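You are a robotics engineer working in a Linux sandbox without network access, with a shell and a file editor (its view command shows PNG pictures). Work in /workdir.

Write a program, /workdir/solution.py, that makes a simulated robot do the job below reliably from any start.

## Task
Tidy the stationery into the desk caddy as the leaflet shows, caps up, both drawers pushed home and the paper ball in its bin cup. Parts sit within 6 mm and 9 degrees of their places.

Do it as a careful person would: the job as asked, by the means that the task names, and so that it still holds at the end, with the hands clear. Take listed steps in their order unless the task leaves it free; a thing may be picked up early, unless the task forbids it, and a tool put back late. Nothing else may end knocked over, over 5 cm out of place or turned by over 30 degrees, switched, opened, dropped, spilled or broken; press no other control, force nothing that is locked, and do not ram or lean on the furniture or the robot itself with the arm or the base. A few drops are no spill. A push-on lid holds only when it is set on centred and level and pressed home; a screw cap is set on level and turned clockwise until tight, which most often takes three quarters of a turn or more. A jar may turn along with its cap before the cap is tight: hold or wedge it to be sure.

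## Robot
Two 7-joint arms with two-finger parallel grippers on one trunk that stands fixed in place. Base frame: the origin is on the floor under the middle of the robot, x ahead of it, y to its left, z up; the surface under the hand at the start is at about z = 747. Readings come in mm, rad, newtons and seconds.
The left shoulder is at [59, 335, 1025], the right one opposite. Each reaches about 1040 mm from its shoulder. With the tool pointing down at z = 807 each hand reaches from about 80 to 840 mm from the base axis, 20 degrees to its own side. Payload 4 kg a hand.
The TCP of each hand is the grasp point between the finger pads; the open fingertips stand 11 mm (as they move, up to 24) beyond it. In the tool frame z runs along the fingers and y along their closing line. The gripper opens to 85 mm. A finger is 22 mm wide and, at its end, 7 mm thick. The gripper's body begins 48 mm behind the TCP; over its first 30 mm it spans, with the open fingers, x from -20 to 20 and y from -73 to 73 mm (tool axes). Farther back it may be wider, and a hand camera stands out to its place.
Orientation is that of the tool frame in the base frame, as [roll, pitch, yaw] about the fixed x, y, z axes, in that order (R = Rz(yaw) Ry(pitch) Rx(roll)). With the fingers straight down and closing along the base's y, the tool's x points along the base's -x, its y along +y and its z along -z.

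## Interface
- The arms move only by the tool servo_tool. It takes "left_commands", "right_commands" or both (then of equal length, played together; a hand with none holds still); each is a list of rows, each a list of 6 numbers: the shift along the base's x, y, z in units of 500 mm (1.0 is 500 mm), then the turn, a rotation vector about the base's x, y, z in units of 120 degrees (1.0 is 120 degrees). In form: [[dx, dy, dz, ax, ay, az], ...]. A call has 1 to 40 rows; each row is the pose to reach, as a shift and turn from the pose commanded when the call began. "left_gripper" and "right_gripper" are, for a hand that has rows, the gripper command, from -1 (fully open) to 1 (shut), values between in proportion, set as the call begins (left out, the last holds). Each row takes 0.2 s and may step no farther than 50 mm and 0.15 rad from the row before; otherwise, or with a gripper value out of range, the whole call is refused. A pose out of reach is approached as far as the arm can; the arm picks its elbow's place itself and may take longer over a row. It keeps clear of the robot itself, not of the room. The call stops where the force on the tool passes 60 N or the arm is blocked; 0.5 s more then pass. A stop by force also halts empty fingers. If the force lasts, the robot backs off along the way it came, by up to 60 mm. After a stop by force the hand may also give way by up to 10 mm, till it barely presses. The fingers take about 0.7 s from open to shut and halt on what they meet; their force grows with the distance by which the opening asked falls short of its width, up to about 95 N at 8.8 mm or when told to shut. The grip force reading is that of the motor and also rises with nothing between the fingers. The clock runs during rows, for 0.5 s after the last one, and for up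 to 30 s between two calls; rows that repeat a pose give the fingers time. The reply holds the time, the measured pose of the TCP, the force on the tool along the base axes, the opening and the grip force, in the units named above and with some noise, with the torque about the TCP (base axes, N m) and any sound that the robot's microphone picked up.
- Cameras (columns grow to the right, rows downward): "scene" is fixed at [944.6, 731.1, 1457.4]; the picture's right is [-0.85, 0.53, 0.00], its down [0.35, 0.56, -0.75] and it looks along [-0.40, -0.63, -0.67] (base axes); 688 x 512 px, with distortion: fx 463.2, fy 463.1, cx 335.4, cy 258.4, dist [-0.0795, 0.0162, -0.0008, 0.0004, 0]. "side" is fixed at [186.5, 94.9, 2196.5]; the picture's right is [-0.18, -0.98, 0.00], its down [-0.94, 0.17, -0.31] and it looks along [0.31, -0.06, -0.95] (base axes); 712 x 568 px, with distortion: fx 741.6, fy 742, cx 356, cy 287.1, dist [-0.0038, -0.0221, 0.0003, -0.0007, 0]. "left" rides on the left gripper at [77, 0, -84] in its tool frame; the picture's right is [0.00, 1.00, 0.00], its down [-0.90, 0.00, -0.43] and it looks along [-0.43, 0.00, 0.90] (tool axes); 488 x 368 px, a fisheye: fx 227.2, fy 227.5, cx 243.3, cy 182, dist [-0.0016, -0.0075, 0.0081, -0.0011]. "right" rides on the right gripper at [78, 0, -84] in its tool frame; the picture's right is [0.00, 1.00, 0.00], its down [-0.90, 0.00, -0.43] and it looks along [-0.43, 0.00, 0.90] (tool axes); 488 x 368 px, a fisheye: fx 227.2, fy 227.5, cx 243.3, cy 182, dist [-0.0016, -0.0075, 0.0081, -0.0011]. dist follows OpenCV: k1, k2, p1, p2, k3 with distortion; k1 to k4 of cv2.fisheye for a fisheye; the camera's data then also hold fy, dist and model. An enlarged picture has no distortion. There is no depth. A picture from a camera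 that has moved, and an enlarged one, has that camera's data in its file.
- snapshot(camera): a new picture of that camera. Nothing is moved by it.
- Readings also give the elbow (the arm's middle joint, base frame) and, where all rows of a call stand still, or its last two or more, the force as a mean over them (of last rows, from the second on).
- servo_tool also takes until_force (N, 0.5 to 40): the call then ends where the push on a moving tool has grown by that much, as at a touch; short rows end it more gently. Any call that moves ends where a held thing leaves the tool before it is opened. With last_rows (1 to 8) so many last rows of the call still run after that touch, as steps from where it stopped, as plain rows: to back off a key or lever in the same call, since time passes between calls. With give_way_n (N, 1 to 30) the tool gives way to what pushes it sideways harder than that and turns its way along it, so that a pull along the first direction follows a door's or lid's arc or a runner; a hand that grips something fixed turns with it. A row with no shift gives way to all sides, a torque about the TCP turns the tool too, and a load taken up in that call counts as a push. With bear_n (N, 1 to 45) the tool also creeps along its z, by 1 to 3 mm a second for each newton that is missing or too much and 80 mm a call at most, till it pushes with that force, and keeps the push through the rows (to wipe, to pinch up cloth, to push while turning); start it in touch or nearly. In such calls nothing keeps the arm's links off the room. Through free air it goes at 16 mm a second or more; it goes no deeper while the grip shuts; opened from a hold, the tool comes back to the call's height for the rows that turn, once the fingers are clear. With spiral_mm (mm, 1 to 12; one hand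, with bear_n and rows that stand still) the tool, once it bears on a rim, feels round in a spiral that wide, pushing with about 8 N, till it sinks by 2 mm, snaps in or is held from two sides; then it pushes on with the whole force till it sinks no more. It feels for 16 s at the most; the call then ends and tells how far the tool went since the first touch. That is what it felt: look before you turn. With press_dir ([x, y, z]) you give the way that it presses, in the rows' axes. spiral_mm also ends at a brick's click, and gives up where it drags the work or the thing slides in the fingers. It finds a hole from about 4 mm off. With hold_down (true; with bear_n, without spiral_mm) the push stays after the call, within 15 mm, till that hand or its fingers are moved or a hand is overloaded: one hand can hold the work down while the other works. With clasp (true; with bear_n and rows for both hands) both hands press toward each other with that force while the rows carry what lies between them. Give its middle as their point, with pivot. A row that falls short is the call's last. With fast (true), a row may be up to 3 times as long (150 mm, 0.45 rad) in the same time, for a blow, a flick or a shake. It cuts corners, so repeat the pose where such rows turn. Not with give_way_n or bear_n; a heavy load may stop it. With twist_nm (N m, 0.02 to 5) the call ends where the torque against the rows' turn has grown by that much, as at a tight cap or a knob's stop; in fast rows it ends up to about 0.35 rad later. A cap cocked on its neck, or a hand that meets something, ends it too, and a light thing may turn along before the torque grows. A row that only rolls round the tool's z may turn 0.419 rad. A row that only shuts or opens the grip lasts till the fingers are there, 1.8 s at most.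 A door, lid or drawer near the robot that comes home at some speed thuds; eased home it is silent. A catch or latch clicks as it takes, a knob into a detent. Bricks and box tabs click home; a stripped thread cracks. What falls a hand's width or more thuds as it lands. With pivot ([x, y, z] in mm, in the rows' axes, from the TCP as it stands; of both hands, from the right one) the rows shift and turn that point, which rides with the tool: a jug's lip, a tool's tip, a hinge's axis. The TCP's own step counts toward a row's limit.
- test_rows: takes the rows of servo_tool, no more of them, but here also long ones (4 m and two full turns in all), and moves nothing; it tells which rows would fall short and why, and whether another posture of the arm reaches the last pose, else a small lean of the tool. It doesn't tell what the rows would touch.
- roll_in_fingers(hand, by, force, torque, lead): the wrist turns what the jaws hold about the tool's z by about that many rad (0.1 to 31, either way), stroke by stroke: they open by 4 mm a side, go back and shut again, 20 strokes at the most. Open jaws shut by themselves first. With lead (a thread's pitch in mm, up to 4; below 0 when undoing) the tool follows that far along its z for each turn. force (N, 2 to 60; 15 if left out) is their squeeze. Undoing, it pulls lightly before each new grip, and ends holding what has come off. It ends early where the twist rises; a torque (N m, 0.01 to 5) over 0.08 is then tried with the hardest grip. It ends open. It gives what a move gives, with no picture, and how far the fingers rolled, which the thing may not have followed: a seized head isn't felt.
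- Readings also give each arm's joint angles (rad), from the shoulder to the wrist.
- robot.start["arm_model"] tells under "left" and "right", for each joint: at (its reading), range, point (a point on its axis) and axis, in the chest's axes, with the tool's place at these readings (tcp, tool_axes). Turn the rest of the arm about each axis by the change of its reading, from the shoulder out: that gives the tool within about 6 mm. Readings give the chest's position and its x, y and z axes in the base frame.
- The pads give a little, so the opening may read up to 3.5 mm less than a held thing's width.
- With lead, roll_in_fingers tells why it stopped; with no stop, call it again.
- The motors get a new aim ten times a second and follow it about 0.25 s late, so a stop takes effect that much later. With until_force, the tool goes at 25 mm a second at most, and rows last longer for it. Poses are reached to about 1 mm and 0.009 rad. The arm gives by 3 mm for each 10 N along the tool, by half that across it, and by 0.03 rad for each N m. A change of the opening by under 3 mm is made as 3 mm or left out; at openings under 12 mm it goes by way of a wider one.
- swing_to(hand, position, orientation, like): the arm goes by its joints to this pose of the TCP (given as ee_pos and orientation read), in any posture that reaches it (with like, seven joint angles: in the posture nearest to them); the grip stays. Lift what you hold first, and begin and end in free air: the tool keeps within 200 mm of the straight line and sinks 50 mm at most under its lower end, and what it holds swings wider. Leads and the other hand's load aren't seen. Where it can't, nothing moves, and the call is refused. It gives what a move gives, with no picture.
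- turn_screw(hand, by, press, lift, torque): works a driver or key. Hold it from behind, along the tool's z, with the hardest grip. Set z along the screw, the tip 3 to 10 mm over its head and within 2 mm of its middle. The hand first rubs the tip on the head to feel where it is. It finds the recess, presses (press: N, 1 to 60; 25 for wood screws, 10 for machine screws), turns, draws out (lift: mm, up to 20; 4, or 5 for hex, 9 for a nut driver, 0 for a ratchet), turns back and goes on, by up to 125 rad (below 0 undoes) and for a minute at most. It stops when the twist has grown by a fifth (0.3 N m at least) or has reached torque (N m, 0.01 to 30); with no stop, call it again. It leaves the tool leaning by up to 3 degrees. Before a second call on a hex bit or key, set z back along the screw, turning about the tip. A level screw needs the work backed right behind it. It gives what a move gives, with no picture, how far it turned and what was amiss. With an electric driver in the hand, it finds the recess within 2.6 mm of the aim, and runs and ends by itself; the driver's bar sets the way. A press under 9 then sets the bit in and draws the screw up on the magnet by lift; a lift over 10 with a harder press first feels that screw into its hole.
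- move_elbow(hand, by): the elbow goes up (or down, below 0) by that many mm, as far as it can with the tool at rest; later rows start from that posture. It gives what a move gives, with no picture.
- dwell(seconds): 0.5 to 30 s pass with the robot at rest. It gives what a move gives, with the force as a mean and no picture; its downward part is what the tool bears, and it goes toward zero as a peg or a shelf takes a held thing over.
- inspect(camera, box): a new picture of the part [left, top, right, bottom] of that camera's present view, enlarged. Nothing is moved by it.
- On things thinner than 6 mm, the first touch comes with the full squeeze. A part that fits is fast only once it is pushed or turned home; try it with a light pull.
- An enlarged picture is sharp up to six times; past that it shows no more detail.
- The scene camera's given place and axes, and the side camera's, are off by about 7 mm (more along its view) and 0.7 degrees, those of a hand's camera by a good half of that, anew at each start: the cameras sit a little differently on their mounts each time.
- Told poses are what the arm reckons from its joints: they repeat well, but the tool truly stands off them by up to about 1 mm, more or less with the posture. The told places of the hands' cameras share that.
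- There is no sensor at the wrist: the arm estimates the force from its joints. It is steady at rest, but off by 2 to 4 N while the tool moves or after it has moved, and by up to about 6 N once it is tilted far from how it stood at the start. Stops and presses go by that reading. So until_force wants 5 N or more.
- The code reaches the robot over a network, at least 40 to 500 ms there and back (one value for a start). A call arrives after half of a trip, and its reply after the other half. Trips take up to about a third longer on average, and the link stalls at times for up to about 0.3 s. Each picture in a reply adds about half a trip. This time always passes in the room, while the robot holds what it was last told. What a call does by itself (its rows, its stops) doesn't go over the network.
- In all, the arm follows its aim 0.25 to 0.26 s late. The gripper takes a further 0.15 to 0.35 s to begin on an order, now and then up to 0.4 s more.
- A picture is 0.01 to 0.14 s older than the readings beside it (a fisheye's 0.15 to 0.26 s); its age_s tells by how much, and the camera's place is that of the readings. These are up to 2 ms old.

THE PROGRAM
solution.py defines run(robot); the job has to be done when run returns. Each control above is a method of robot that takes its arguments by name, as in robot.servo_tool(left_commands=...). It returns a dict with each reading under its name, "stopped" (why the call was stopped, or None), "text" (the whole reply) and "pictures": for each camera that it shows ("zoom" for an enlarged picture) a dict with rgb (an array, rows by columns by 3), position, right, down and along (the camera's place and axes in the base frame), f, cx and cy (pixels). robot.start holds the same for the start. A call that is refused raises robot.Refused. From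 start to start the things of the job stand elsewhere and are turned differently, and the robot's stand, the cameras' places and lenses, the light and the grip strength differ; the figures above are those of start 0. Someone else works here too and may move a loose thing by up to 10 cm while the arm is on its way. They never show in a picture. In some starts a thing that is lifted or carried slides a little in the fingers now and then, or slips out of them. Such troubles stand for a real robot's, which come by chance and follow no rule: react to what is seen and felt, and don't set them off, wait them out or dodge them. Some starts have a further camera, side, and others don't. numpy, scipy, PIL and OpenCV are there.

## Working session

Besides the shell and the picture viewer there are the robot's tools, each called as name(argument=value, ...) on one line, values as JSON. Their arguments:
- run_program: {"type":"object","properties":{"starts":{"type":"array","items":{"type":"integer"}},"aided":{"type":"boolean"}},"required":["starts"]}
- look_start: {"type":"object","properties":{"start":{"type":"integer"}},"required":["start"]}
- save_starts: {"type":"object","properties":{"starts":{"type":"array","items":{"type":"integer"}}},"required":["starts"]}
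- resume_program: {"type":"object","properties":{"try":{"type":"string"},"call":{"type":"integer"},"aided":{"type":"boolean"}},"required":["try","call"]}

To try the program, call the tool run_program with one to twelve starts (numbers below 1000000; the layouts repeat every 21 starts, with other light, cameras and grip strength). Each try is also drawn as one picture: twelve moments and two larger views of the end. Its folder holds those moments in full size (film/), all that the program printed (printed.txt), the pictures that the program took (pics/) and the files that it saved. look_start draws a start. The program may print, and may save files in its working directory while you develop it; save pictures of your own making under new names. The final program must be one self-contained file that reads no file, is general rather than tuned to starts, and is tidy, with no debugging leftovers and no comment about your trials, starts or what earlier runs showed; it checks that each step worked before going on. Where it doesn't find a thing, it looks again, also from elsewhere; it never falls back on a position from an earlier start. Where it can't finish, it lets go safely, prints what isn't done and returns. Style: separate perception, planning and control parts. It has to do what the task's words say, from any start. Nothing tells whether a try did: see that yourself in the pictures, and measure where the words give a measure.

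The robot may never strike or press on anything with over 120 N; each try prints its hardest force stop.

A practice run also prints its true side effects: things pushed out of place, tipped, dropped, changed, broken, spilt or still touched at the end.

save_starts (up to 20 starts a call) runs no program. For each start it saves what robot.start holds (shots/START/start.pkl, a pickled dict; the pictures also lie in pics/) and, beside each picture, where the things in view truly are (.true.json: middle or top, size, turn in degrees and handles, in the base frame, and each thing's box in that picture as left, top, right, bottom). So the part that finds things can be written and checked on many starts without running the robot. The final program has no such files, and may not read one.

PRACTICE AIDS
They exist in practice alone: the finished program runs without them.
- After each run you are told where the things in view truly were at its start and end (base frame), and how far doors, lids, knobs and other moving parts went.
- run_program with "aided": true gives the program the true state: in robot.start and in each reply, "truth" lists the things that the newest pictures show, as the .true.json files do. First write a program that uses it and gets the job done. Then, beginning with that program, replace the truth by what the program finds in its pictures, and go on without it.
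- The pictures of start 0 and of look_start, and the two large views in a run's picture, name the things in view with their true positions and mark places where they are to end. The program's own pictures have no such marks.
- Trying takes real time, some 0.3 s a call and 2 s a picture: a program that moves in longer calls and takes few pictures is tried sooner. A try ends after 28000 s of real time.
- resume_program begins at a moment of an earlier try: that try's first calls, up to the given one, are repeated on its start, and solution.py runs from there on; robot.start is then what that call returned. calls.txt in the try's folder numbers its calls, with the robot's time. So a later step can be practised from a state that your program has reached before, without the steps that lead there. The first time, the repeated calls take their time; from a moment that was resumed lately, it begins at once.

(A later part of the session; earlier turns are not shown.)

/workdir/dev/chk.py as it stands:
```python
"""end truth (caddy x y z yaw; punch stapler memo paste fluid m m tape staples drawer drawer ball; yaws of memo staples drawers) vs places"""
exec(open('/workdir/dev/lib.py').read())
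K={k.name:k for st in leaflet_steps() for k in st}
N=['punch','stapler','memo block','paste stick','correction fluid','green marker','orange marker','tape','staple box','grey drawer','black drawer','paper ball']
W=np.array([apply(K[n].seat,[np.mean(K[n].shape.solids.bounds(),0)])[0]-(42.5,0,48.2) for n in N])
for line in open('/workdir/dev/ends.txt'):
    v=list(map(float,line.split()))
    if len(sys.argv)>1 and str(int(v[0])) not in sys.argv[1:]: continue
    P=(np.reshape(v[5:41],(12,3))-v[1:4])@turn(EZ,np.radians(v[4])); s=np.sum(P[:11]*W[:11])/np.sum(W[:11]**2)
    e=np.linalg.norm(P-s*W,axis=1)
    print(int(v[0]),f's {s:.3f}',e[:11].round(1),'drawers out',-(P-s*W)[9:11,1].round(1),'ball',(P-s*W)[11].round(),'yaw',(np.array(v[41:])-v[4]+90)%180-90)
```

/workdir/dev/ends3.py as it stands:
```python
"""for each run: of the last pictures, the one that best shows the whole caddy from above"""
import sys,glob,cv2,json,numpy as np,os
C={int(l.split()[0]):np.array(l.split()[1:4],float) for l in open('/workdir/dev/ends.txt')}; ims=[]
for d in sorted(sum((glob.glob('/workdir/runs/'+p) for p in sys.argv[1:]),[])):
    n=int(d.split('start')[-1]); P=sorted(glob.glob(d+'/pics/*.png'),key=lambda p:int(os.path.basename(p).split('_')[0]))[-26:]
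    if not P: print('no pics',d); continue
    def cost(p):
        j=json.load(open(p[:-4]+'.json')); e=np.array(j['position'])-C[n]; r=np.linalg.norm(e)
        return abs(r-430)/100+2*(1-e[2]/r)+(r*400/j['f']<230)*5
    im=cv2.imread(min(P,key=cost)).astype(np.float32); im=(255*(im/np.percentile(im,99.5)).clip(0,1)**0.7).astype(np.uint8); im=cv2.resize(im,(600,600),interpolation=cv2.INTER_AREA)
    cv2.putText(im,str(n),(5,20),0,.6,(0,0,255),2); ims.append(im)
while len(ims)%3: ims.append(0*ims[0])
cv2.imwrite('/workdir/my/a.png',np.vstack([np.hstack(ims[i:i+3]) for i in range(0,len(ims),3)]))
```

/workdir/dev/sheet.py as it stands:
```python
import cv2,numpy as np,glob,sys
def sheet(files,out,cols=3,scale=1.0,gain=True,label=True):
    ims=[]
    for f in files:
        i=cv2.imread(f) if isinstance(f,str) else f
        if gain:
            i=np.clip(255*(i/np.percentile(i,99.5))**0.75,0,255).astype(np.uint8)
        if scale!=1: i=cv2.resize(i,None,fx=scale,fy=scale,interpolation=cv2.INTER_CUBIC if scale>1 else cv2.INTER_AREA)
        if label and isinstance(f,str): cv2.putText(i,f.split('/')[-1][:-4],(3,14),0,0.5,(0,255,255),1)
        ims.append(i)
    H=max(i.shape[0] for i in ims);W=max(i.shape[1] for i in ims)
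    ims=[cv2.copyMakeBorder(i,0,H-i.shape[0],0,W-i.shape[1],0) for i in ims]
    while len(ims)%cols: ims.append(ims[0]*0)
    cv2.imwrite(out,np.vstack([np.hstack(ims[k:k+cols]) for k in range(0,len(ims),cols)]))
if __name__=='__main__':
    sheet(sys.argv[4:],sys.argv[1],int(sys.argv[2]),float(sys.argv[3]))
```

run_program(starts=[216,217,218,219,220])

```text
start 216: the program ran to its end; ended at 1630 s after 1007 calls; force stops 0; side effects: none; picture: runs/057_start216/film.png
truly, at the start (base frame, mm): desk caddy middle [694.0, -152.0, 805.0], turned 93.0 degrees; pocket punch middle [458.0, 88.0, 775.0], turned -175.0 degrees; pocket stapler middle [681.0, 190.0, 773.0], turned 96.0 degrees; memo block middle [757.0, -419.0, 794.0], turned -46.0 degrees; paste stick middle [814.0, -138.0, 804.0], turned -130.0 degrees; correction fluid middle [567.0, 280.0, 793.0], turned 125.0 degrees; board marker middle [481.0, -338.0, 768.0], turned -121.0 degrees; board marker middle [630.0, -482.0, 768.0], turned 79.0 degrees; sticky tape middle [724.0, 54.0, 766.0], turned 28.0 degrees; staple box middle [586.0, 409.0, 768.0], turned -5.0 degrees; clip drawer middle [619.0, 47.0, 775.0], turned 100.0 degrees; clip drawer middle [552.0, -85.0, 775.0], turned -152.0 degrees; paper ball middle [578.0, -209.0, 774.0], turned -101.0 degrees
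truly, at the end (base frame, mm): desk caddy middle [693.0, -152.0, 805.0], turned 92.0 degrees; pocket punch middle [652.0, -250.0, 812.0], turned -31.0 degrees; pocket stapler middle [689.0, -264.0, 810.0], turned -31.0 degrees; memo block middle [649.0, -180.0, 799.0], turned 93.0 degrees; paste stick middle [646.0, -125.0, 810.0], turned -65.0 degrees; correction fluid middle [739.0, -262.0, 799.0], turned 136.0 degrees; board marker middle [734.0, -121.0, 826.0], turned -47.0 degrees; board marker middle [692.0, -123.0, 826.0], turned -32.0 degrees; sticky tape middle [716.0, -219.0, 809.0], turned 96.0 degrees; staple box middle [714.0, -164.0, 811.0], turned -88.0 degrees; clip drawer middle [724.0, -221.0, 781.0], turned 92.0 degrees; clip drawer middle [722.0, -163.0, 781.0], turned 92.0 degrees; paper ball middle [678.0, -84.0, 776.0], turned -174.0 degrees
truly, parts that move: end desk cable flap turns from 0 (shut) to 95 (open) degrees: -0 at the start, -0 to -0 on the way, -0 at the end
All parts are in the caddy.

start 217: the program ran to its end; ended at 1463 s after 1042 calls; force stops 0; side effects: none; picture: runs/057_start217/film.png
truly, at the start (base frame, mm): desk caddy middle [655.0, -27.0, 790.0], turned -84.0 degrees; pocket punch middle [590.0, 467.0, 759.0], turned 127.0 degrees; pocket stapler middle [430.0, 311.0, 757.0], turned -146.0 degrees; memo block middle [689.0, -228.0, 778.0], turned 117.0 degrees; paste stick middle [777.0, -392.0, 788.0], turned 116.0 degrees; correction fluid middle [817.0, -21.0, 778.0], turned -6.0 degrees; board marker middle [552.0, -306.0, 752.0], turned -102.0 degrees; board marker middle [595.0, -377.0, 752.0], turned 100.0 degrees; sticky tape middle [722.0, 198.0, 750.0], turned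 -37.0 degrees; staple box middle [652.0, 317.0, 752.0], turned 159.0 degrees; clip drawer middle [607.0, 176.0, 759.0], turned -84.0 degrees; clip drawer middle [481.0, -116.0, 759.0], turned -142.0 degrees; paper ball middle [506.0, -218.0, 758.0], turned -82.0 degrees
truly, at the end (base frame, mm): desk caddy middle [658.0, -25.0, 790.0], turned -83.0 degrees; pocket punch middle [693.0, 74.0, 797.0], turned 141.0 degrees; pocket stapler middle [653.0, 88.0, 794.0], turned 141.0 degrees; memo block middle [701.0, 7.0, 784.0], turned -84.0 degrees; paste stick middle [708.0, -48.0, 794.0], turned -170.0 degrees; correction fluid middle [604.0, 82.0, 783.0], turned -63.0 degrees; board marker middle [617.0, -61.0, 810.0], turned -72.0 degrees; board marker middle [660.0, -55.0, 810.0], turned -132.0 degrees; sticky tape middle [630.0, 40.0, 793.0], turned 153.0 degrees; staple box middle [637.0, -16.0, 795.0], turned 96.0 degrees; clip drawer middle [622.0, 41.0, 765.0], turned -83.0 degrees; clip drawer middle [629.0, -16.0, 765.0], turned -84.0 degrees; paper ball middle [678.0, -97.0, 762.0], turned -86.0 degrees
truly, parts that move: end desk cable flap turns from 0 (shut) to 95 (open) degrees: -0 at the start, -0 to -0 on the way, -0 at the end
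Setback: the grey drawer isn't where it was
All parts are in the caddy.

start 218: the program ran to its end; ended at 1556 s after 1090 calls; force stops 0; side effects: none; picture: runs/057_start218/film.png
truly, at the start (base frame, mm): desk caddy middle [651.0, 31.0, 795.0], turned 17.0 degrees; pocket punch middle [744.0, 348.0, 763.0], turned 93.0 degrees; pocket stapler middle [676.0, 241.0, 760.0], turned 109.0 degrees; memo block middle [465.0, -140.0, 783.0], turned 132.0 degrees; paste stick middle [680.0, -119.0, 794.0], turned -22.0 degrees; correction fluid middle [788.0, 179.0, 782.0], turned -76.0 degrees; board marker middle [591.0, -207.0, 754.0], turned -89.0 degrees; board marker middle [617.0, -298.0, 754.0], turned 96.0 degrees; sticky tape middle [680.0, 477.0, 753.0], turned 134.0 degrees; staple box middle [482.0, 378.0, 755.0], turned 38.0 degrees; clip drawer middle [567.0, 226.0, 762.0], turned -156.0 degrees; clip drawer middle [810.0, -156.0, 762.0], turned -64.0 degrees; paper ball middle [585.0, -133.0, 761.0], turned -77.0 degrees
truly, at the end (base frame, mm): desk caddy middle [651.0, 31.0, 795.0], turned 17.0 degrees; pocket punch middle [539.0, 48.0, 802.0], turned -97.0 degrees; pocket stapler middle [533.0, 4.0, 799.0], turned -97.0 degrees; memo block middle [610.0, 69.0, 789.0], turned -163.0 degrees; paste stick middle [665.0, 85.0, 799.0], turned -143.0 degrees; correction fluid middle [549.0, -46.0, 788.0], turned -58.0 degrees; board marker middle [695.0, -4.0, 816.0], turned -76.0 degrees; board marker middle [682.0, 41.0, 816.0], turned -77.0 degrees; sticky tape middle [588.0, -12.0, 798.0], turned 107.0 degrees; staple box middle [645.0, 6.0, 800.0], turned -163.0 degrees; clip drawer middle [589.0, -19.0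, 768.0], turned 17.0 degrees; clip drawer middle [648.0, -1.0, 768.0], turned 17.0 degrees; paper ball middle [750.0, 64.0, 765.0], turned -92.0 degrees
truly, parts that move: end desk cable flap turns from 0 (shut) to 95 (open) degrees: -0 at the start, -0 to -0 on the way, -0 at the end
All parts are in the caddy.

start 219: the program ran to its end; ended at 1590 s after 993 calls; force stops 0; side effects: none; picture: runs/057_start219/film.png
truly, at the start (base frame, mm): desk caddy middle [625.0, -93.0, 799.0], turned 16.0 degrees; pocket punch middle [680.0, 227.0, 767.0], turned -4.0 degrees; pocket stapler middle [457.0, 324.0, 764.0], turned -140.0 degrees; memo block middle [878.0, -177.0, 787.0], turned -43.0 degrees; paste stick middle [773.0, -252.0, 798.0], turned 44.0 degrees; correction fluid middle [733.0, 93.0, 786.0], turned -1.0 degrees; board marker middle [686.0, -340.0, 759.0], turned -96.0 degrees; board marker middle [653.0, -443.0, 759.0], turned 115.0 degrees; sticky tape middle [676.0, 359.0, 757.0], turned 88.0 degrees; staple box middle [433.0, 198.0, 759.0], turned -53.0 degrees; clip drawer middle [622.0, 74.0, 767.0], turned -62.0 degrees; clip drawer middle [883.0, -477.0, 767.0], turned -51.0 degrees; paper ball middle [571.0, -272.0, 766.0], turned -90.0 degrees
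truly, at the end (base frame, mm): desk caddy middle [625.0, -93.0, 799.0], turned 16.0 degrees; pocket punch middle [516.0, -74.0, 807.0], turned -87.0 degrees; pocket stapler middle [509.0, -117.0, 804.0], turned -87.0 degrees; memo block middle [585.0, -54.0, 793.0], turned 16.0 degrees; paste stick middle [641.0, -38.0, 804.0], turned 69.0 degrees; correction fluid middle [523.0, -167.0, 792.0], turned -1.0 degrees; board marker middle [669.0, -129.0, 820.0], turned -63.0 degrees; board marker middle [655.0, -85.0, 820.0], turned -108.0 degrees; sticky tape middle [562.0, -133.0, 803.0], turned 66.0 degrees; staple box middle [619.0, -117.0, 805.0], turned 16.0 degrees; clip drawer middle [563.0, -142.0, 773.0], turned 17.0 degrees; clip drawer middle [622.0, -125.0, 773.0], turned 16.0 degrees; paper ball middle [694.0, -43.0, 770.0], turned -79.0 degrees
truly, parts that move: end desk cable flap turns from 0 (shut) to 95 (open) degrees: -0 at the start, -0 to -0 on the way, -0 at the end
All parts are in the caddy.

start 220: the program ran to its end; ended at 2005 s after 1111 calls; force stops 0; side effects: none; picture: runs/057_start220/film.png
truly, at the start (base frame, mm): desk caddy middle [730.0, -57.0, 807.0], turned 31.0 degrees; pocket punch middle [547.0, 263.0, 776.0], turned -10.0 degrees; pocket stapler middle [633.0, 459.0, 773.0], turned -72.0 degrees; memo block middle [865.0, -257.0, 795.0], turned -53.0 degrees; paste stick middle [552.0, -245.0, 806.0], turned 98.0 degrees; correction fluid middle [750.0, 190.0, 795.0], turned -24.0 degrees; board marker middle [680.0, -302.0, 768.0], turned -87.0 degrees; board marker middle [787.0, -351.0, 768.0], turned 101.0 degrees; sticky tape middle [483.0, 29.0, 766.0], turned 178.0 degrees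; staple box middle [698.0, 293.0, 768.0], turned 100.0 degrees; clip drawer middle [635.0, 136.0, 776.0], turned -44.0 degrees; clip drawer middle [487.0, -163.0, 776.0], turned -6.0 degrees; paper ball middle [678.0, -239.0, 775.0], turned -48.0 degrees
truly, at the end (base frame, mm): desk caddy middle [730.0, -57.0, 807.0], turned 31.0 degrees; pocket punch middle [617.0, -68.0, 815.0], turned -88.0 degrees; pocket stapler middle [624.0, -110.0, 812.0], turned -88.0 degrees; memo block middle [681.0, -30.0, 801.0], turned 31.0 degrees; paste stick middle [730.0, 0.0, 812.0], turned 68.0 degrees; correction fluid middle [650.0, -155.0, 801.0], turned -60.0 degrees; board marker middle [781.0, -80.0, 829.0], turned -63.0 degrees; board marker middle [757.0, -40.0, 829.0], turned -109.0 degrees; sticky tape middle [679.0, -111.0, 811.0], turned 147.0 degrees; staple box middle [730.0, -82.0, 813.0], turned 31.0 degrees; clip drawer middle [682.0, -120.0, 781.0], turned 30.0 degrees; clip drawer middle [735.0, -88.0, 781.0], turned 31.0 degrees; paper ball middle [813.0, -4.0, 776.0], turned -136.0 degrees
truly, parts that move: end desk cable flap turns from 0 (shut) to 95 (open) degrees: -0 at the start, -0 to -0 on the way, -0 at the end
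Setback: the memo block slipped out of the fingers
Setback: the memo block slipped out of the fingers
All parts are in the caddy.
```

```bash
cd /workdir && cat >> dev/ends.txt <<'EOF'
216 693 -152 805 92 652 -250 812 689 -264 810 649 -180 799 646 -125 810 739 -262 799 734 -121 826 692 -123 826 716 -219 809 714 -164 811 724 -221 781 722 -163 781 678 -84 776 93 -88 92 92
217 658 -25 790 -83 693 74 797 653 88 794 701 7 784 708 -48 794 604 82 783 617 -61 810 660 -55 810 630 40 793 637 -16 795 622 41 765 629 -16 765 678 -97 762 -84 96 -83 -84
218 651 31 795 17 539 48 802 533 4 799 610 69 789 665 85 799 549 -46 788 695 -4 816 682 41 816 588 -12 798 645 6 800 589 -19 768 648 -1 768 750 64 765 -163 -163 17 17
219 625 -93 799 16 516 -74 807 509 -117 804 585 -54 793 641 -38 804 523 -167 792 669 -129 820 655 -85 820 562 -133 803 619 -117 805 563 -142 773 622 -125 773 694 -43 770 16 16 17 16
220 730 -57 807 31 617 -68 815 624 -110 812 681 -30 801 730 0 812 650 -155 801 781 -80 829 757 -40 829 679 -111 811 730 -82 813 682 -120 781 735 -88 781 813 -4 776 31 31 30 31
EOF
OMP_NUM_THREADS=1 python3 dev/chk.py 216 217 218 219 220; OMP_NUM_THREADS=1 python3 dev/ends3.py '057_*'
```

```text
216 s 0.964 [1.6 0.8 0.9 1.4 1.  1.  1.4 0.9 1.1 0.9 0.9] drawers out [0.7 0.7] ball [-18.  -6.  -2.] yaw [1. 0. 0. 0.]
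217 s 0.968 [2.3 0.6 1.2 1.9 1.2 2.5 1.8 0.6 1.  0.6 0.6] drawers out [-0.3 -0.3] ball [-13.  -8.  -1.] yaw [-1. -1.  0. -1.]
218 s 1.031 [1.1 1.1 0.9 1.4 0.6 1.4 1.  1.2 0.7 1.1 1.3] drawers out [-0.1 -0.1] ball [ 12. -17.  -1.] yaw [0. 0. 0. 0.]
219 s 1.017 [1.3 0.3 1.  1.7 0.8 2.1 1.2 0.7 0.9 0.8 1.4] drawers out [0.6 0.5] ball [-11.   9.  -0.] yaw [0. 0. 1. 0.]
220 s 1.022 [1.4 0.8 0.6 0.7 1.4 1.1 0.8 1.6 0.7 0.4 1.4] drawers out [-0.3 -0.4] ball [  7. -17.  -2.] yaw [ 0.  0. -1.  0.]
```

View /workdir/my/a.png

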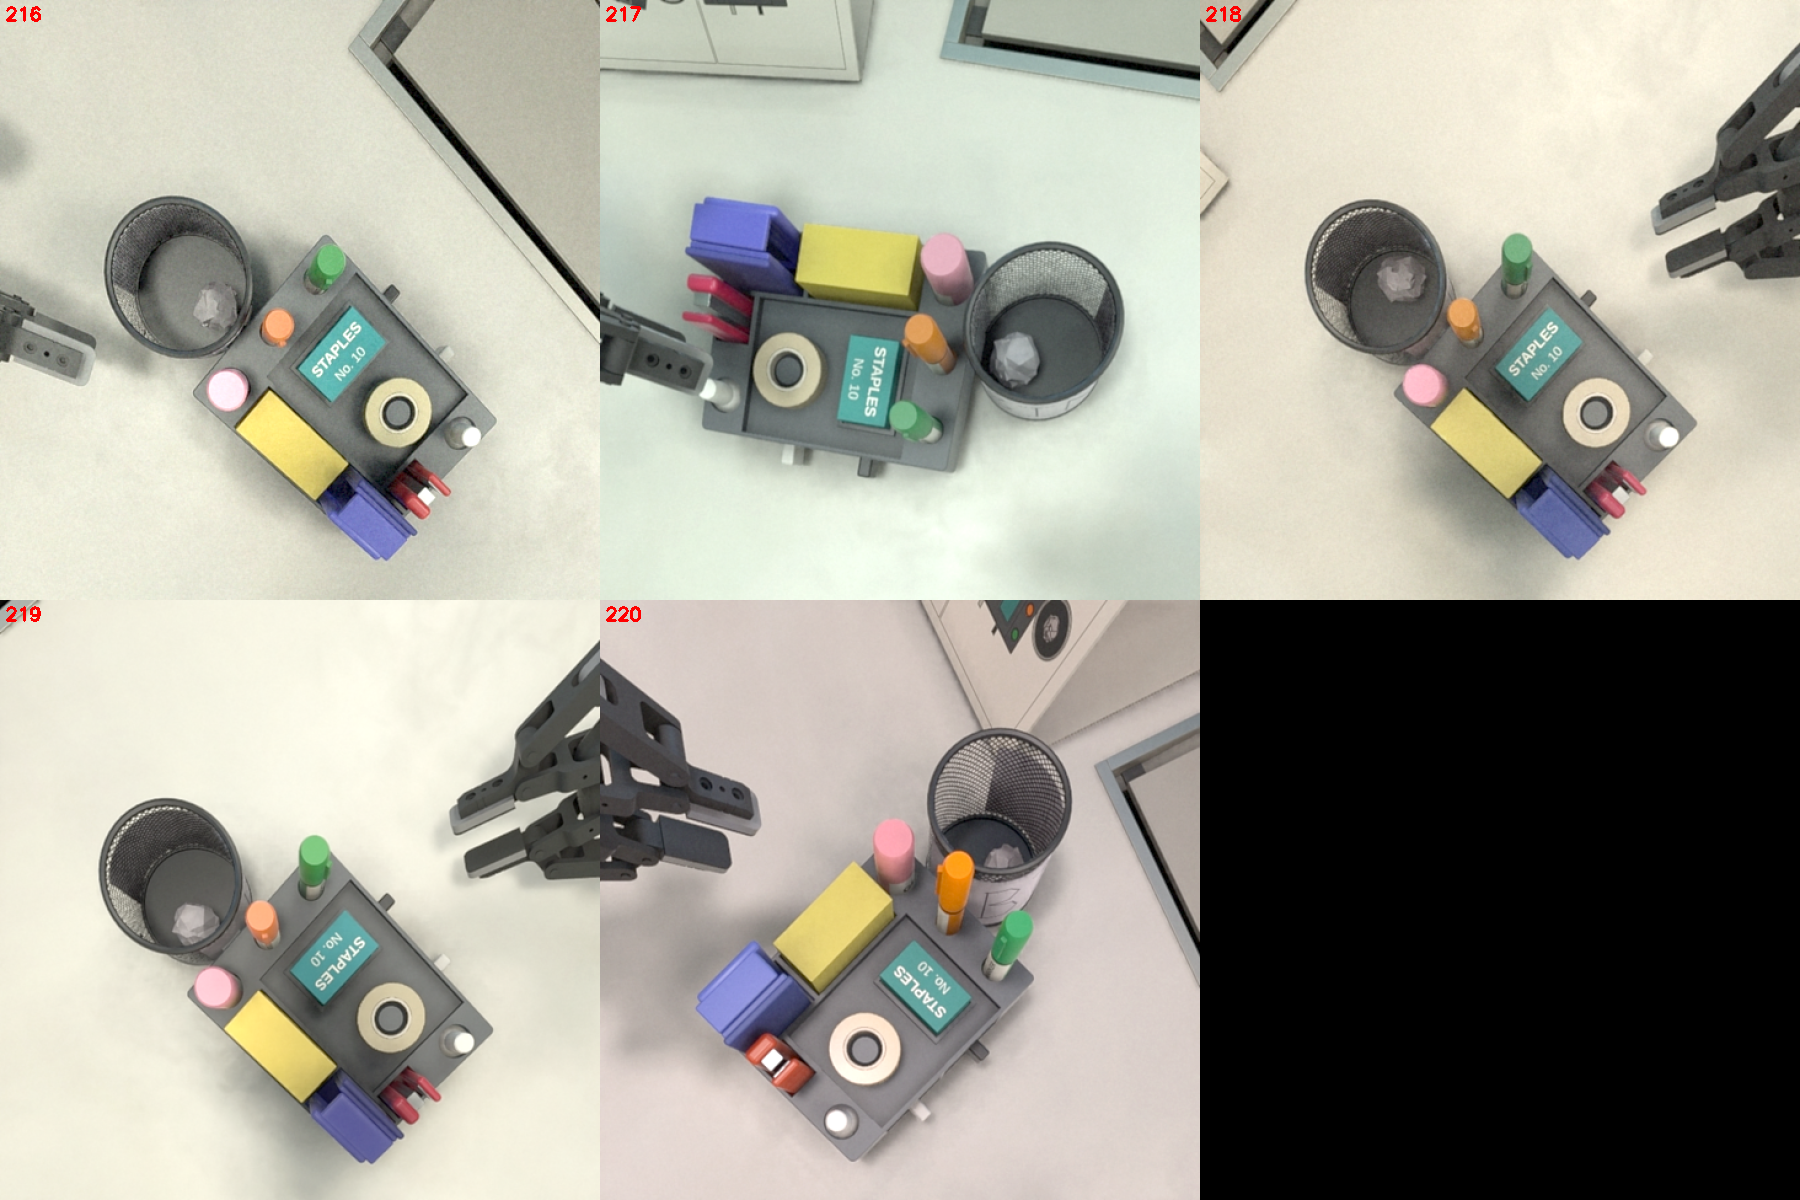

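run_program(starts=[221,222,223,224,225,226])

```text
start 221: the program ran to its end; ended at 1885 s after 1244 calls; force stops 0; side effects: none; picture: runs/058_start221/film.png
truly, at the start (base frame, mm): desk caddy middle [543.0, 69.0, 806.0], turned -4.0 degrees; pocket punch middle [625.0, 465.0, 774.0], turned 104.0 degrees; pocket stapler middle [498.0, 388.0, 771.0], turned -40.0 degrees; memo block middle [759.0, -387.0, 794.0], turned 106.0 degrees; paste stick middle [758.0, -231.0, 805.0], turned 147.0 degrees; correction fluid middle [739.0, 166.0, 793.0], turned 92.0 degrees; board marker middle [583.0, -228.0, 766.0], turned -89.0 degrees; board marker middle [423.0, -296.0, 766.0], turned 94.0 degrees; sticky tape middle [462.0, 215.0, 765.0], turned -131.0 degrees; staple box middle [704.0, 345.0, 766.0], turned 140.0 degrees; clip drawer middle [598.0, 309.0, 774.0], turned -177.0 degrees; clip drawer middle [472.0, -111.0, 774.0], turned -152.0 degrees; paper ball middle [651.0, -134.0, 773.0], turned -117.0 degrees
truly, at the end (base frame, mm): desk caddy middle [543.0, 70.0, 806.0], turned -4.0 degrees; pocket punch middle [445.0, 123.0, 814.0], turned -138.0 degrees; pocket stapler middle [425.0, 87.0, 811.0], turned -138.0 degrees; memo block middle [518.0, 119.0, 800.0], turned 176.0 degrees; paste stick middle [575.0, 116.0, 811.0], turned 154.0 degrees; correction fluid middle [422.0, 33.0, 799.0], turned 132.0 degrees; board marker middle [571.0, 22.0, 827.0], turned -53.0 degrees; board marker middle [575.0, 68.0, 827.0], turned -147.0 degrees; sticky tape middle [471.0, 53.0, 810.0], turned 48.0 degrees; staple box middle [529.0, 49.0, 812.0], turned -4.0 degrees; clip drawer middle [468.0, 45.0, 780.0], turned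 -4.0 degrees; clip drawer middle [528.0, 41.0, 780.0], turned -4.0 degrees; paper ball middle [636.0, 79.0, 777.0], turned -89.0 degrees
truly, parts that move: end desk cable flap turns from 0 (shut) to 95 (open) degrees: -0 at the start, -0 to -0 on the way, -0 at the end
Setback: the grey drawer slipped out of the fingers
Setback: the grey drawer slipped out of the fingers
Setback: the grey drawer slipped out of the fingers
Setback: the punch slipped out of the fingers
Setback: the memo block slipped out of the fingers
Setback: the memo block slipped out of the fingers
Setback: the orange marker slipped out of the fingers
All parts are in the caddy.

start 222: the program ran to its end; ended at 1531 s after 1037 calls; force stops 0; side effects: none; picture: runs/058_start222/film.png
truly, at the start (base frame, mm): desk caddy middle [582.0, 106.0, 809.0], turned -79.0 degrees; pocket punch middle [664.0, 361.0, 777.0], turned 178.0 degrees; pocket stapler middle [561.0, 536.0, 774.0], turned -113.0 degrees; memo block middle [732.0, 137.0, 797.0], turned -5.0 degrees; paste stick middle [807.0, 4.0, 808.0], turned 170.0 degrees; correction fluid middle [653.0, 438.0, 796.0], turned -160.0 degrees; board marker middle [732.0, -129.0, 769.0], turned -52.0 degrees; board marker middle [655.0, -264.0, 769.0], turned 75.0 degrees; sticky tape middle [751.0, 247.0, 767.0], turned -42.0 degrees; staple box middle [375.0, 375.0, 769.0], turned 118.0 degrees; clip drawer middle [496.0, 332.0, 777.0], turned 154.0 degrees; clip drawer middle [527.0, -122.0, 777.0], turned 135.0 degrees; paper ball middle [729.0, -21.0, 776.0], turned -92.0 degrees
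truly, at the end (base frame, mm): desk caddy middle [582.0, 106.0, 809.0], turned -79.0 degrees; pocket punch middle [612.0, 217.0, 817.0], turned 157.0 degrees; pocket stapler middle [569.0, 226.0, 814.0], turned 157.0 degrees; memo block middle [625.0, 144.0, 803.0], turned -79.0 degrees; paste stick middle [636.0, 85.0, 814.0], turned 109.0 degrees; correction fluid middle [516.0, 217.0, 802.0], turned 109.0 degrees; board marker middle [542.0, 64.0, 831.0], turned -68.0 degrees; board marker middle [588.0, 75.0, 831.0], turned 172.0 degrees; sticky tape middle [547.0, 174.0, 813.0], turned -106.0 degrees; staple box middle [558.0, 115.0, 815.0], turned -79.0 degrees; clip drawer middle [539.0, 174.0, 783.0], turned -80.0 degrees; clip drawer middle [550.0, 114.0, 783.0], turned -79.0 degrees; paper ball middle [612.0, 10.0, 780.0], turned -92.0 degrees
truly, parts that move: end desk cable flap turns from 0 (shut) to 95 (open) degrees: 6.9 at the start, 6.9 to 6.9 on the way, 6.9 at the end
All parts are in the caddy.

start 223: the program ran to its end; ended at 1596 s after 1069 calls; force stops 0; side effects: none; picture: runs/058_start223/film.png
truly, at the start (base frame, mm): desk caddy middle [676.0, -26.0, 791.0], turned 96.0 degrees; pocket punch middle [563.0, 284.0, 760.0], turned 111.0 degrees; pocket stapler middle [586.0, 180.0, 757.0], turned 178.0 degrees; memo block middle [775.0, -235.0, 779.0], turned -122.0 degrees; paste stick middle [609.0, -234.0, 790.0], turned 55.0 degrees; correction fluid middle [560.0, -154.0, 779.0], turned 13.0 degrees; board marker middle [427.0, -211.0, 752.0], turned -113.0 degrees; board marker middle [667.0, -392.0, 752.0], turned 111.0 degrees; sticky tape middle [669.0, 337.0, 750.0], turned 76.0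 degrees; staple box middle [539.0, 413.0, 752.0], turned -106.0 degrees; clip drawer middle [369.0, 208.0, 759.0], turned -124.0 degrees; clip drawer middle [503.0, 46.0, 759.0], turned 80.0 degrees; paper ball middle [547.0, -270.0, 758.0], turned -102.0 degrees
truly, at the end (base frame, mm): desk caddy middle [675.0, -25.0, 791.0], turned 96.0 degrees; pocket punch middle [639.0, -130.0, 799.0], turned -50.0 degrees; pocket stapler middle [678.0, -144.0, 796.0], turned -50.0 degrees; memo block middle [630.0, -58.0, 785.0], turned -84.0 degrees; paste stick middle [626.0, -1.0, 796.0], turned -125.0 degrees; correction fluid middle [730.0, -138.0, 785.0], turned 58.0 degrees; board marker middle [715.0, 13.0, 812.0], turned -138.0 degrees; board marker middle [671.0, 6.0, 812.0], turned -58.0 degrees; sticky tape middle [704.0, -94.0, 795.0], turned 21.0 degrees; staple box middle [698.0, -36.0, 797.0], turned 96.0 degrees; clip drawer middle [711.0, -94.0, 765.0], turned 96.0 degrees; clip drawer middle [706.0, -34.0, 765.0], turned 95.0 degrees; paper ball middle [656.0, 47.0, 760.0], turned -156.0 degrees
truly, parts that move: end desk cable flap turns from 0 (shut) to 95 (open) degrees: -0 at the start, -0 to -0 on the way, -0 at the end
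Setback: the green marker slipped out of the fingers
All parts are in the caddy.

start 224: the program ran to its end; ended at 1854 s after 1203 calls; force stops 0; side effects: none; picture: runs/058_start224/film.png
truly, at the start (base frame, mm): desk caddy middle [624.0, -186.0, 792.0], turned -87.0 degrees; pocket punch middle [560.0, 108.0, 760.0], turned 170.0 degrees; pocket stapler middle [359.0, 285.0, 757.0], turned -135.0 degrees; memo block middle [674.0, -588.0, 780.0], turned -19.0 degrees; paste stick middle [560.0, -579.0, 791.0], turned -177.0 degrees; correction fluid middle [653.0, 57.0, 779.0], turned 144.0 degrees; board marker middle [437.0, -336.0, 752.0], turned -81.0 degrees; board marker middle [672.0, -406.0, 752.0], turned 84.0 degrees; sticky tape middle [754.0, -238.0, 750.0], turned -11.0 degrees; staple box middle [541.0, 17.0, 752.0], turned 25.0 degrees; clip drawer middle [619.0, 288.0, 760.0], turned -60.0 degrees; clip drawer middle [444.0, -94.0, 760.0], turned 170.0 degrees; paper ball middle [427.0, -273.0, 759.0], turned -67.0 degrees; desk caddy leaflet middle [840.0, 121.0, 880.0], turned -90.0 degrees
truly, at the end (base frame, mm): desk caddy middle [625.0, -186.0, 792.0], turned -87.0 degrees; pocket punch middle [668.0, -81.0, 800.0], turned 138.0 degrees; pocket stapler middle [628.0, -65.0, 797.0], turned 138.0 degrees; memo block middle [672.0, -155.0, 786.0], turned 93.0 degrees; paste stick middle [674.0, -212.0, 797.0], turned 6.0 degrees; correction fluid middle [574.0, -69.0, 785.0], turned 136.0 degrees; board marker middle [580.0, -220.0, 814.0], turned -76.0 degrees; board marker middle [627.0, -217.0, 814.0], turned 166.0 degrees; sticky tape middle [599.0, -115.0, 796.0], turned 96.0 degrees;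 staple box middle [603.0, -173.0, 798.0], turned 93.0 degrees; clip drawer middle [591.0, -114.0, 766.0], turned -87.0 degrees; clip drawer middle [594.0, -175.0, 766.0], turned -87.0 degrees; paper ball middle [629.0, -282.0, 762.0], turned -170.0 degrees
truly, parts that move: end desk cable flap turns from 0 (shut) to 95 (open) degrees: -0 at the start, -0 to -0 on the way, -0 at the end
Setback: the memo block slipped out of the fingers
Setback: the orange marker isn't home
Setback: the orange marker isn't where it was
Setback: the orange marker isn't where it was
All parts are in the caddy.

start 225: the program ran to its end; ended at 1562 s after 1032 calls; force stops 0; side effects: none; picture: runs/058_start225/film.png
truly, at the start (base frame, mm): desk caddy middle [663.0, -113.0, 806.0], turned 4.0 degrees; pocket punch middle [612.0, 67.0, 776.0], turned 78.0 degrees; pocket stapler middle [406.0, 254.0, 773.0], turned -42.0 degrees; memo block middle [725.0, -500.0, 794.0], turned 37.0 degrees; paste stick middle [698.0, -381.0, 804.0], turned 79.0 degrees; correction fluid middle [572.0, 307.0, 794.0], turned -114.0 degrees; board marker middle [464.0, -404.0, 768.0], turned -117.0 degrees; board marker middle [608.0, -499.0, 768.0], turned 119.0 degrees; sticky tape middle [461.0, 128.0, 766.0], turned -105.0 degrees; staple box middle [658.0, 298.0, 768.0], turned -117.0 degrees; clip drawer middle [422.0, -24.0, 776.0], turned -102.0 degrees; clip drawer middle [556.0, -271.0, 776.0], turned -94.0 degrees; paper ball middle [702.0, -286.0, 775.0], turned -90.0 degrees
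truly, at the end (base frame, mm): desk caddy middle [663.0, -113.0, 806.0], turned 4.0 degrees; pocket punch middle [565.0, -75.0, 813.0], turned -122.0 degrees; pocket stapler middle [552.0, -112.0, 810.0], turned -122.0 degrees; memo block middle [633.0, -69.0, 800.0], turned 4.0 degrees; paste stick middle [687.0, -65.0, 810.0], turned 111.0 degrees; correction fluid middle [555.0, -162.0, 799.0], turned -127.0 degrees; board marker middle [696.0, -153.0, 826.0], turned -74.0 degrees; board marker middle [693.0, -109.0, 826.0], turned -119.0 degrees; sticky tape middle [597.0, -138.0, 809.0], turned 83.0 degrees; staple box middle [653.0, -134.0, 811.0], turned -176.0 degrees; clip drawer middle [596.0, -145.0, 781.0], turned 4.0 degrees; clip drawer middle [654.0, -141.0, 781.0], turned 4.0 degrees; paper ball middle [727.0, -89.0, 779.0], turned -25.0 degrees
truly, parts that move: end desk cable flap turns from 0 (shut) to 95 (open) degrees: 16.3 at the start, 16.3 to 16.3 on the way, 16.3 at the end
All parts are in the caddy.

start 226: the program ran to its end; ended at 1908 s after 1239 calls; force stops 0; side effects: none; picture: runs/058_start226/film.png
truly, at the start (base frame, mm): desk caddy middle [770.0, -100.0, 803.0], turned -163.0 degrees; pocket punch middle [431.0, 232.0, 772.0], turned -90.0 degrees; pocket stapler middle [712.0, 290.0, 769.0], turned 130.0 degrees; memo block middle [433.0, -13.0, 791.0], turned 125.0 degrees; paste stick middle [756.0, -278.0, 801.0], turned -102.0 degrees; correction fluid middle [580.0, -64.0, 790.0], turned -111.0 degrees; board marker middle [524.0, -346.0, 764.0], turned -96.0 degrees; board marker middle [636.0, -410.0, 764.0], turned 84.0 degrees; sticky tape middle [684.0, 446.0, 762.0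], turned -7.0 degrees; staple box middle [532.0, 323.0, 764.0], turned -99.0 degrees; clip drawer middle [593.0, 133.0, 771.0], turned 20.0 degrees; clip drawer middle [542.0, -158.0, 771.0], turned -59.0 degrees; paper ball middle [677.0, -283.0, 770.0], turned -113.0 degrees; desk caddy leaflet middle [902.0, 227.0, 891.0], turned -94.0 degrees
truly, at the end (base frame, mm): desk caddy middle [630.0, -184.0, 802.0], turned -165.0 degrees; pocket punch middle [738.0, -203.0, 810.0], turned 50.0 degrees; pocket stapler middle [743.0, -163.0, 807.0], turned 50.0 degrees; memo block middle [669.0, -222.0, 796.0], turned 15.0 degrees; paste stick middle [615.0, -236.0, 807.0], turned -128.0 degrees; correction fluid middle [730.0, -113.0, 796.0], turned -65.0 degrees; board marker middle [587.0, -149.0, 823.0], turned -154.0 degrees; board marker middle [600.0, -191.0, 823.0], turned -154.0 degrees; sticky tape middle [692.0, -145.0, 806.0], turned -43.0 degrees; staple box middle [636.0, -160.0, 808.0], turned -165.0 degrees; clip drawer middle [692.0, -137.0, 777.0], turned -165.0 degrees; clip drawer middle [635.0, -153.0, 777.0], turned -165.0 degrees; paper ball middle [537.0, -243.0, 775.0], turned -179.0 degrees
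truly, parts that move: end desk cable flap turns from 0 (shut) to 95 (open) degrees: -0 at the start, -0 to -0 on the way, -0 at the end
Setback: the black drawer slipped out of the fingers
Setback: the tape slipped out of the fingers
All parts are in the caddy.
```

```bash
cd /workdir && cp -r runs/058_start224 keep/; cat >> dev/ends.txt <<'EOF'
221 543 70 806 -4 445 123 814 425 87 811 518 119 800 575 116 811 422 33 799 571 22 827 575 68 827 471 53 810 529 49 812 468 45 780 528 41 780 636 79 777 176 -4 -4 -4
222 582 106 809 -79 612 217 817 569 226 814 625 144 803 636 85 814 516 217 802 542 64 831 588 75 831 547 174 813 558 115 815 539 174 783 550 114 783 612 10 780 -79 -79 -80 -79
223 675 -25 791 96 639 -130 799 678 -144 796 630 -58 785 626 -1 796 730 -138 785 715 13 812 671 6 812 704 -94 795 698 -36 797 711 -94 765 706 -34 765 656 47 760 -84 96 96 95
224 625 -186 792 -87 668 -81 800 628 -65 797 672 -155 786 674 -212 797 574 -69 785 580 -220 814 627 -217 814 599 -115 796 603 -173 798 591 -114 766 594 -175 766 629 -282 762 93 93 -87 -87
225 663 -113 806 4 565 -75 813 552 -112 810 633 -69 800 687 -65 810 555 -162 799 696 -153 826 693 -109 826 597 -138 809 653 -134 811 596 -145 781 654 -141 781 727 -89 779 4 -176 4 4
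226 630 -184 802 -165 738 -203 810 743 -163 807 669 -222 796 615 -236 807 730 -113 796 587 -149 823 600 -191 823 692 -145 806 636 -160 808 692 -137 777 635 -153 777 537 -243 775 15 -165 -165 -165
EOF
OMP_NUM_THREADS=1 python3 dev/chk.py 221 222 223 224 225 226; OMP_NUM_THREADS=1 python3 dev/ends3.py '058_*'
```

```text
221 s 1.018 [2.1 0.6 0.9 0.4 1.6 1.4 0.6 1.2 1.  0.9 0.6] drawers out [0.8 0.6] ball [ 1. -4. -0.] yaw [0. 0. 0. 0.]
222 s 1.042 [1.5 1.4 0.3 1.2 1.2 1.7 1.1 0.7 0.5 1.  0.8] drawers out [-0.9 -0.2] ball [ 6. -9.  0.] yaw [ 0.  0. -1.  0.]
223 s 1.013 [1.1 1.  0.5 1.5 1.  2.  1.  0.8 0.9 1.1 1. ] drawers out [-0.7  0.6] ball [-18.  -8.  -2.] yaw [ 0.  0.  0. -1.]
224 s 1.031 [0.5 0.8 0.4 1.3 0.7 1.6 1.4 0.8 1.2 0.9 0.8] drawers out [0.4 0.6] ball [  3. -21.  -1.] yaw [0. 0. 0. 0.]
225 s 0.957 [0.7 0.9 0.9 1.3 0.7 0.3 1.9 0.4 0.8 0.9 1.6] drawers out [-0.4 -0.4] ball [-21.   1.   0.] yaw [0. 0. 0. 0.]
226 s 0.994 [1.1 1.1 0.3 0.6 0.8 1.8 1.1 1.  1.3 0.7 0.2] drawers out [ 0.6 -0.1] ball [16. 14.  1.] yaw [0. 0. 0. 0.]
```

View /workdir/my/a.png

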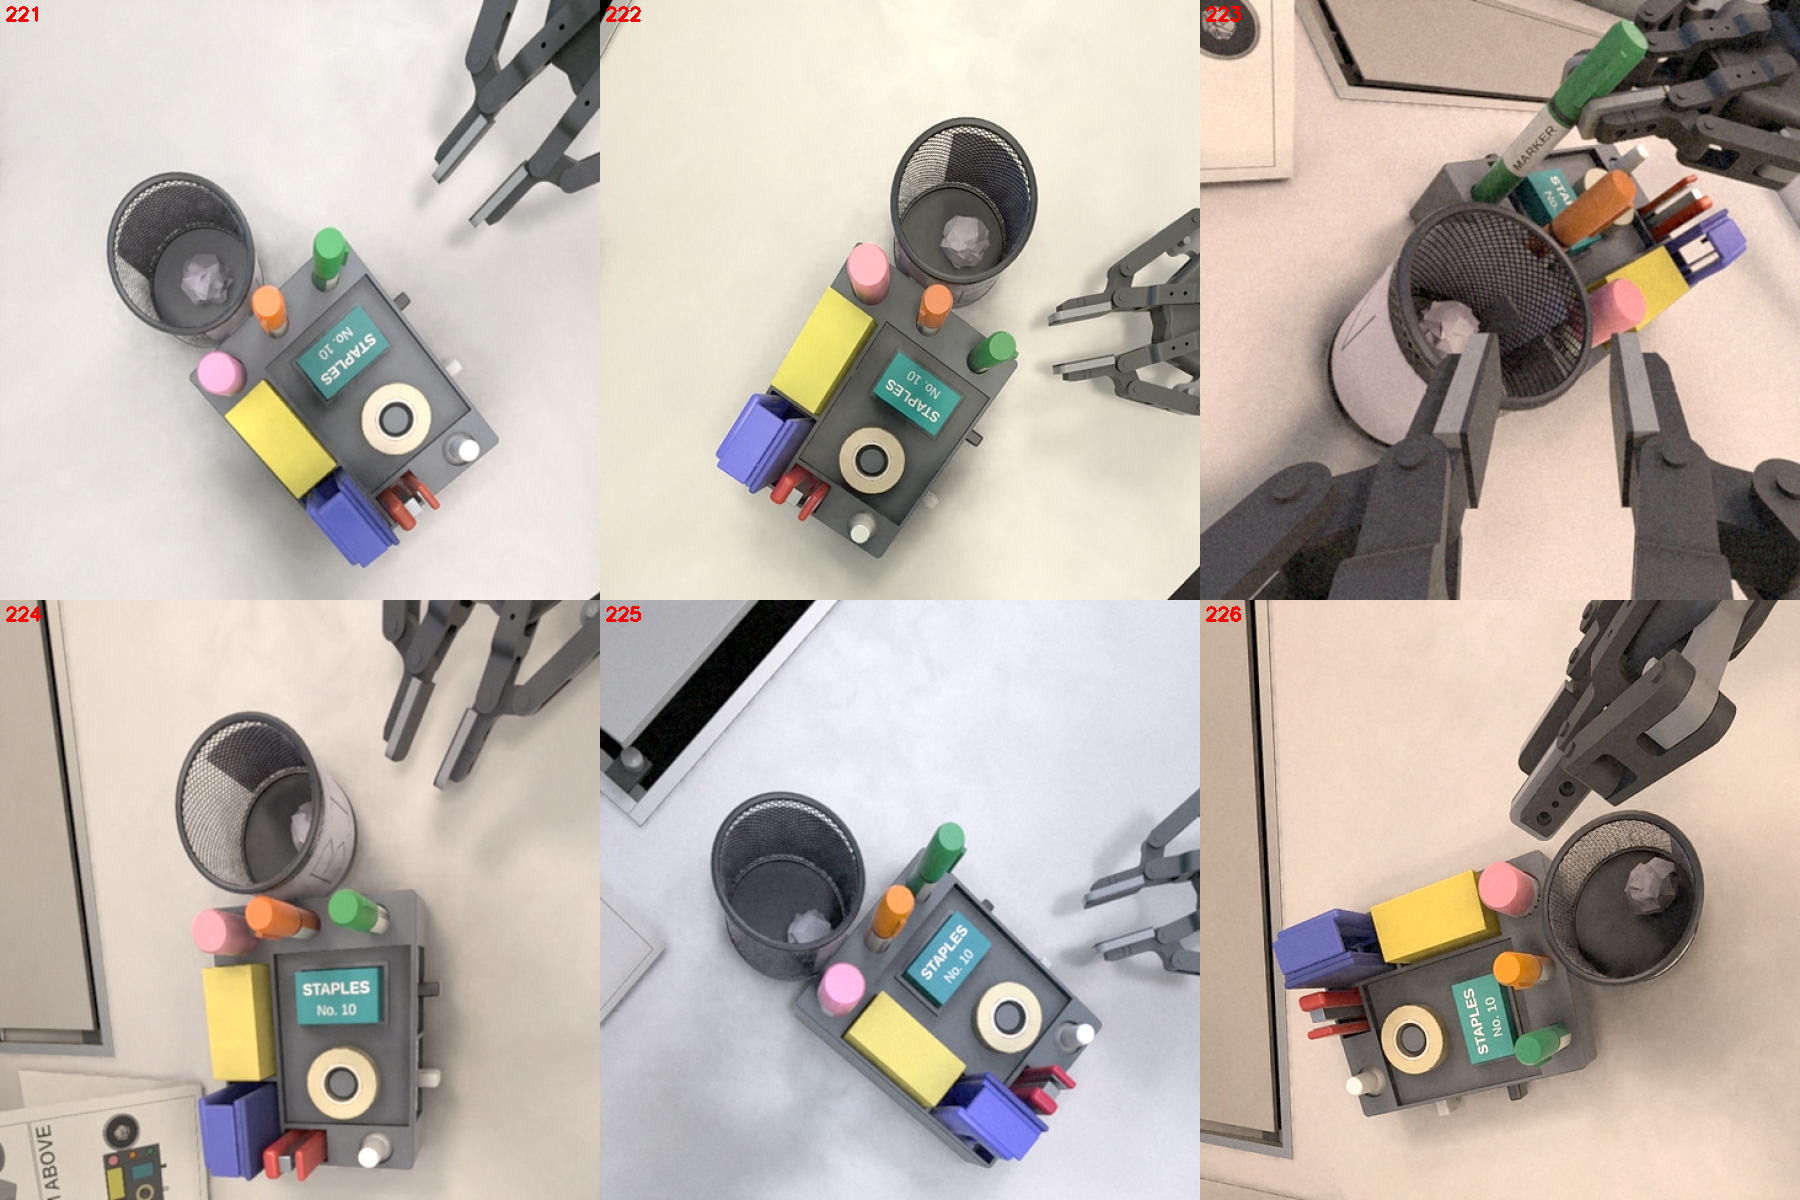

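```bash
cd /workdir && ls keep/058_start224/pics | grep png | sort -n | tail -112 | head -66 | awk 'NR%2==1 {print "keep/058_start224/pics/"$0}' > my/f.txt; python3 dev/sheet.py my/b.png 7 0.42 $(cat my/f.txt); cmp solution.py keep/final_057.py && echo final-in-place
```

```text
final-in-place
```

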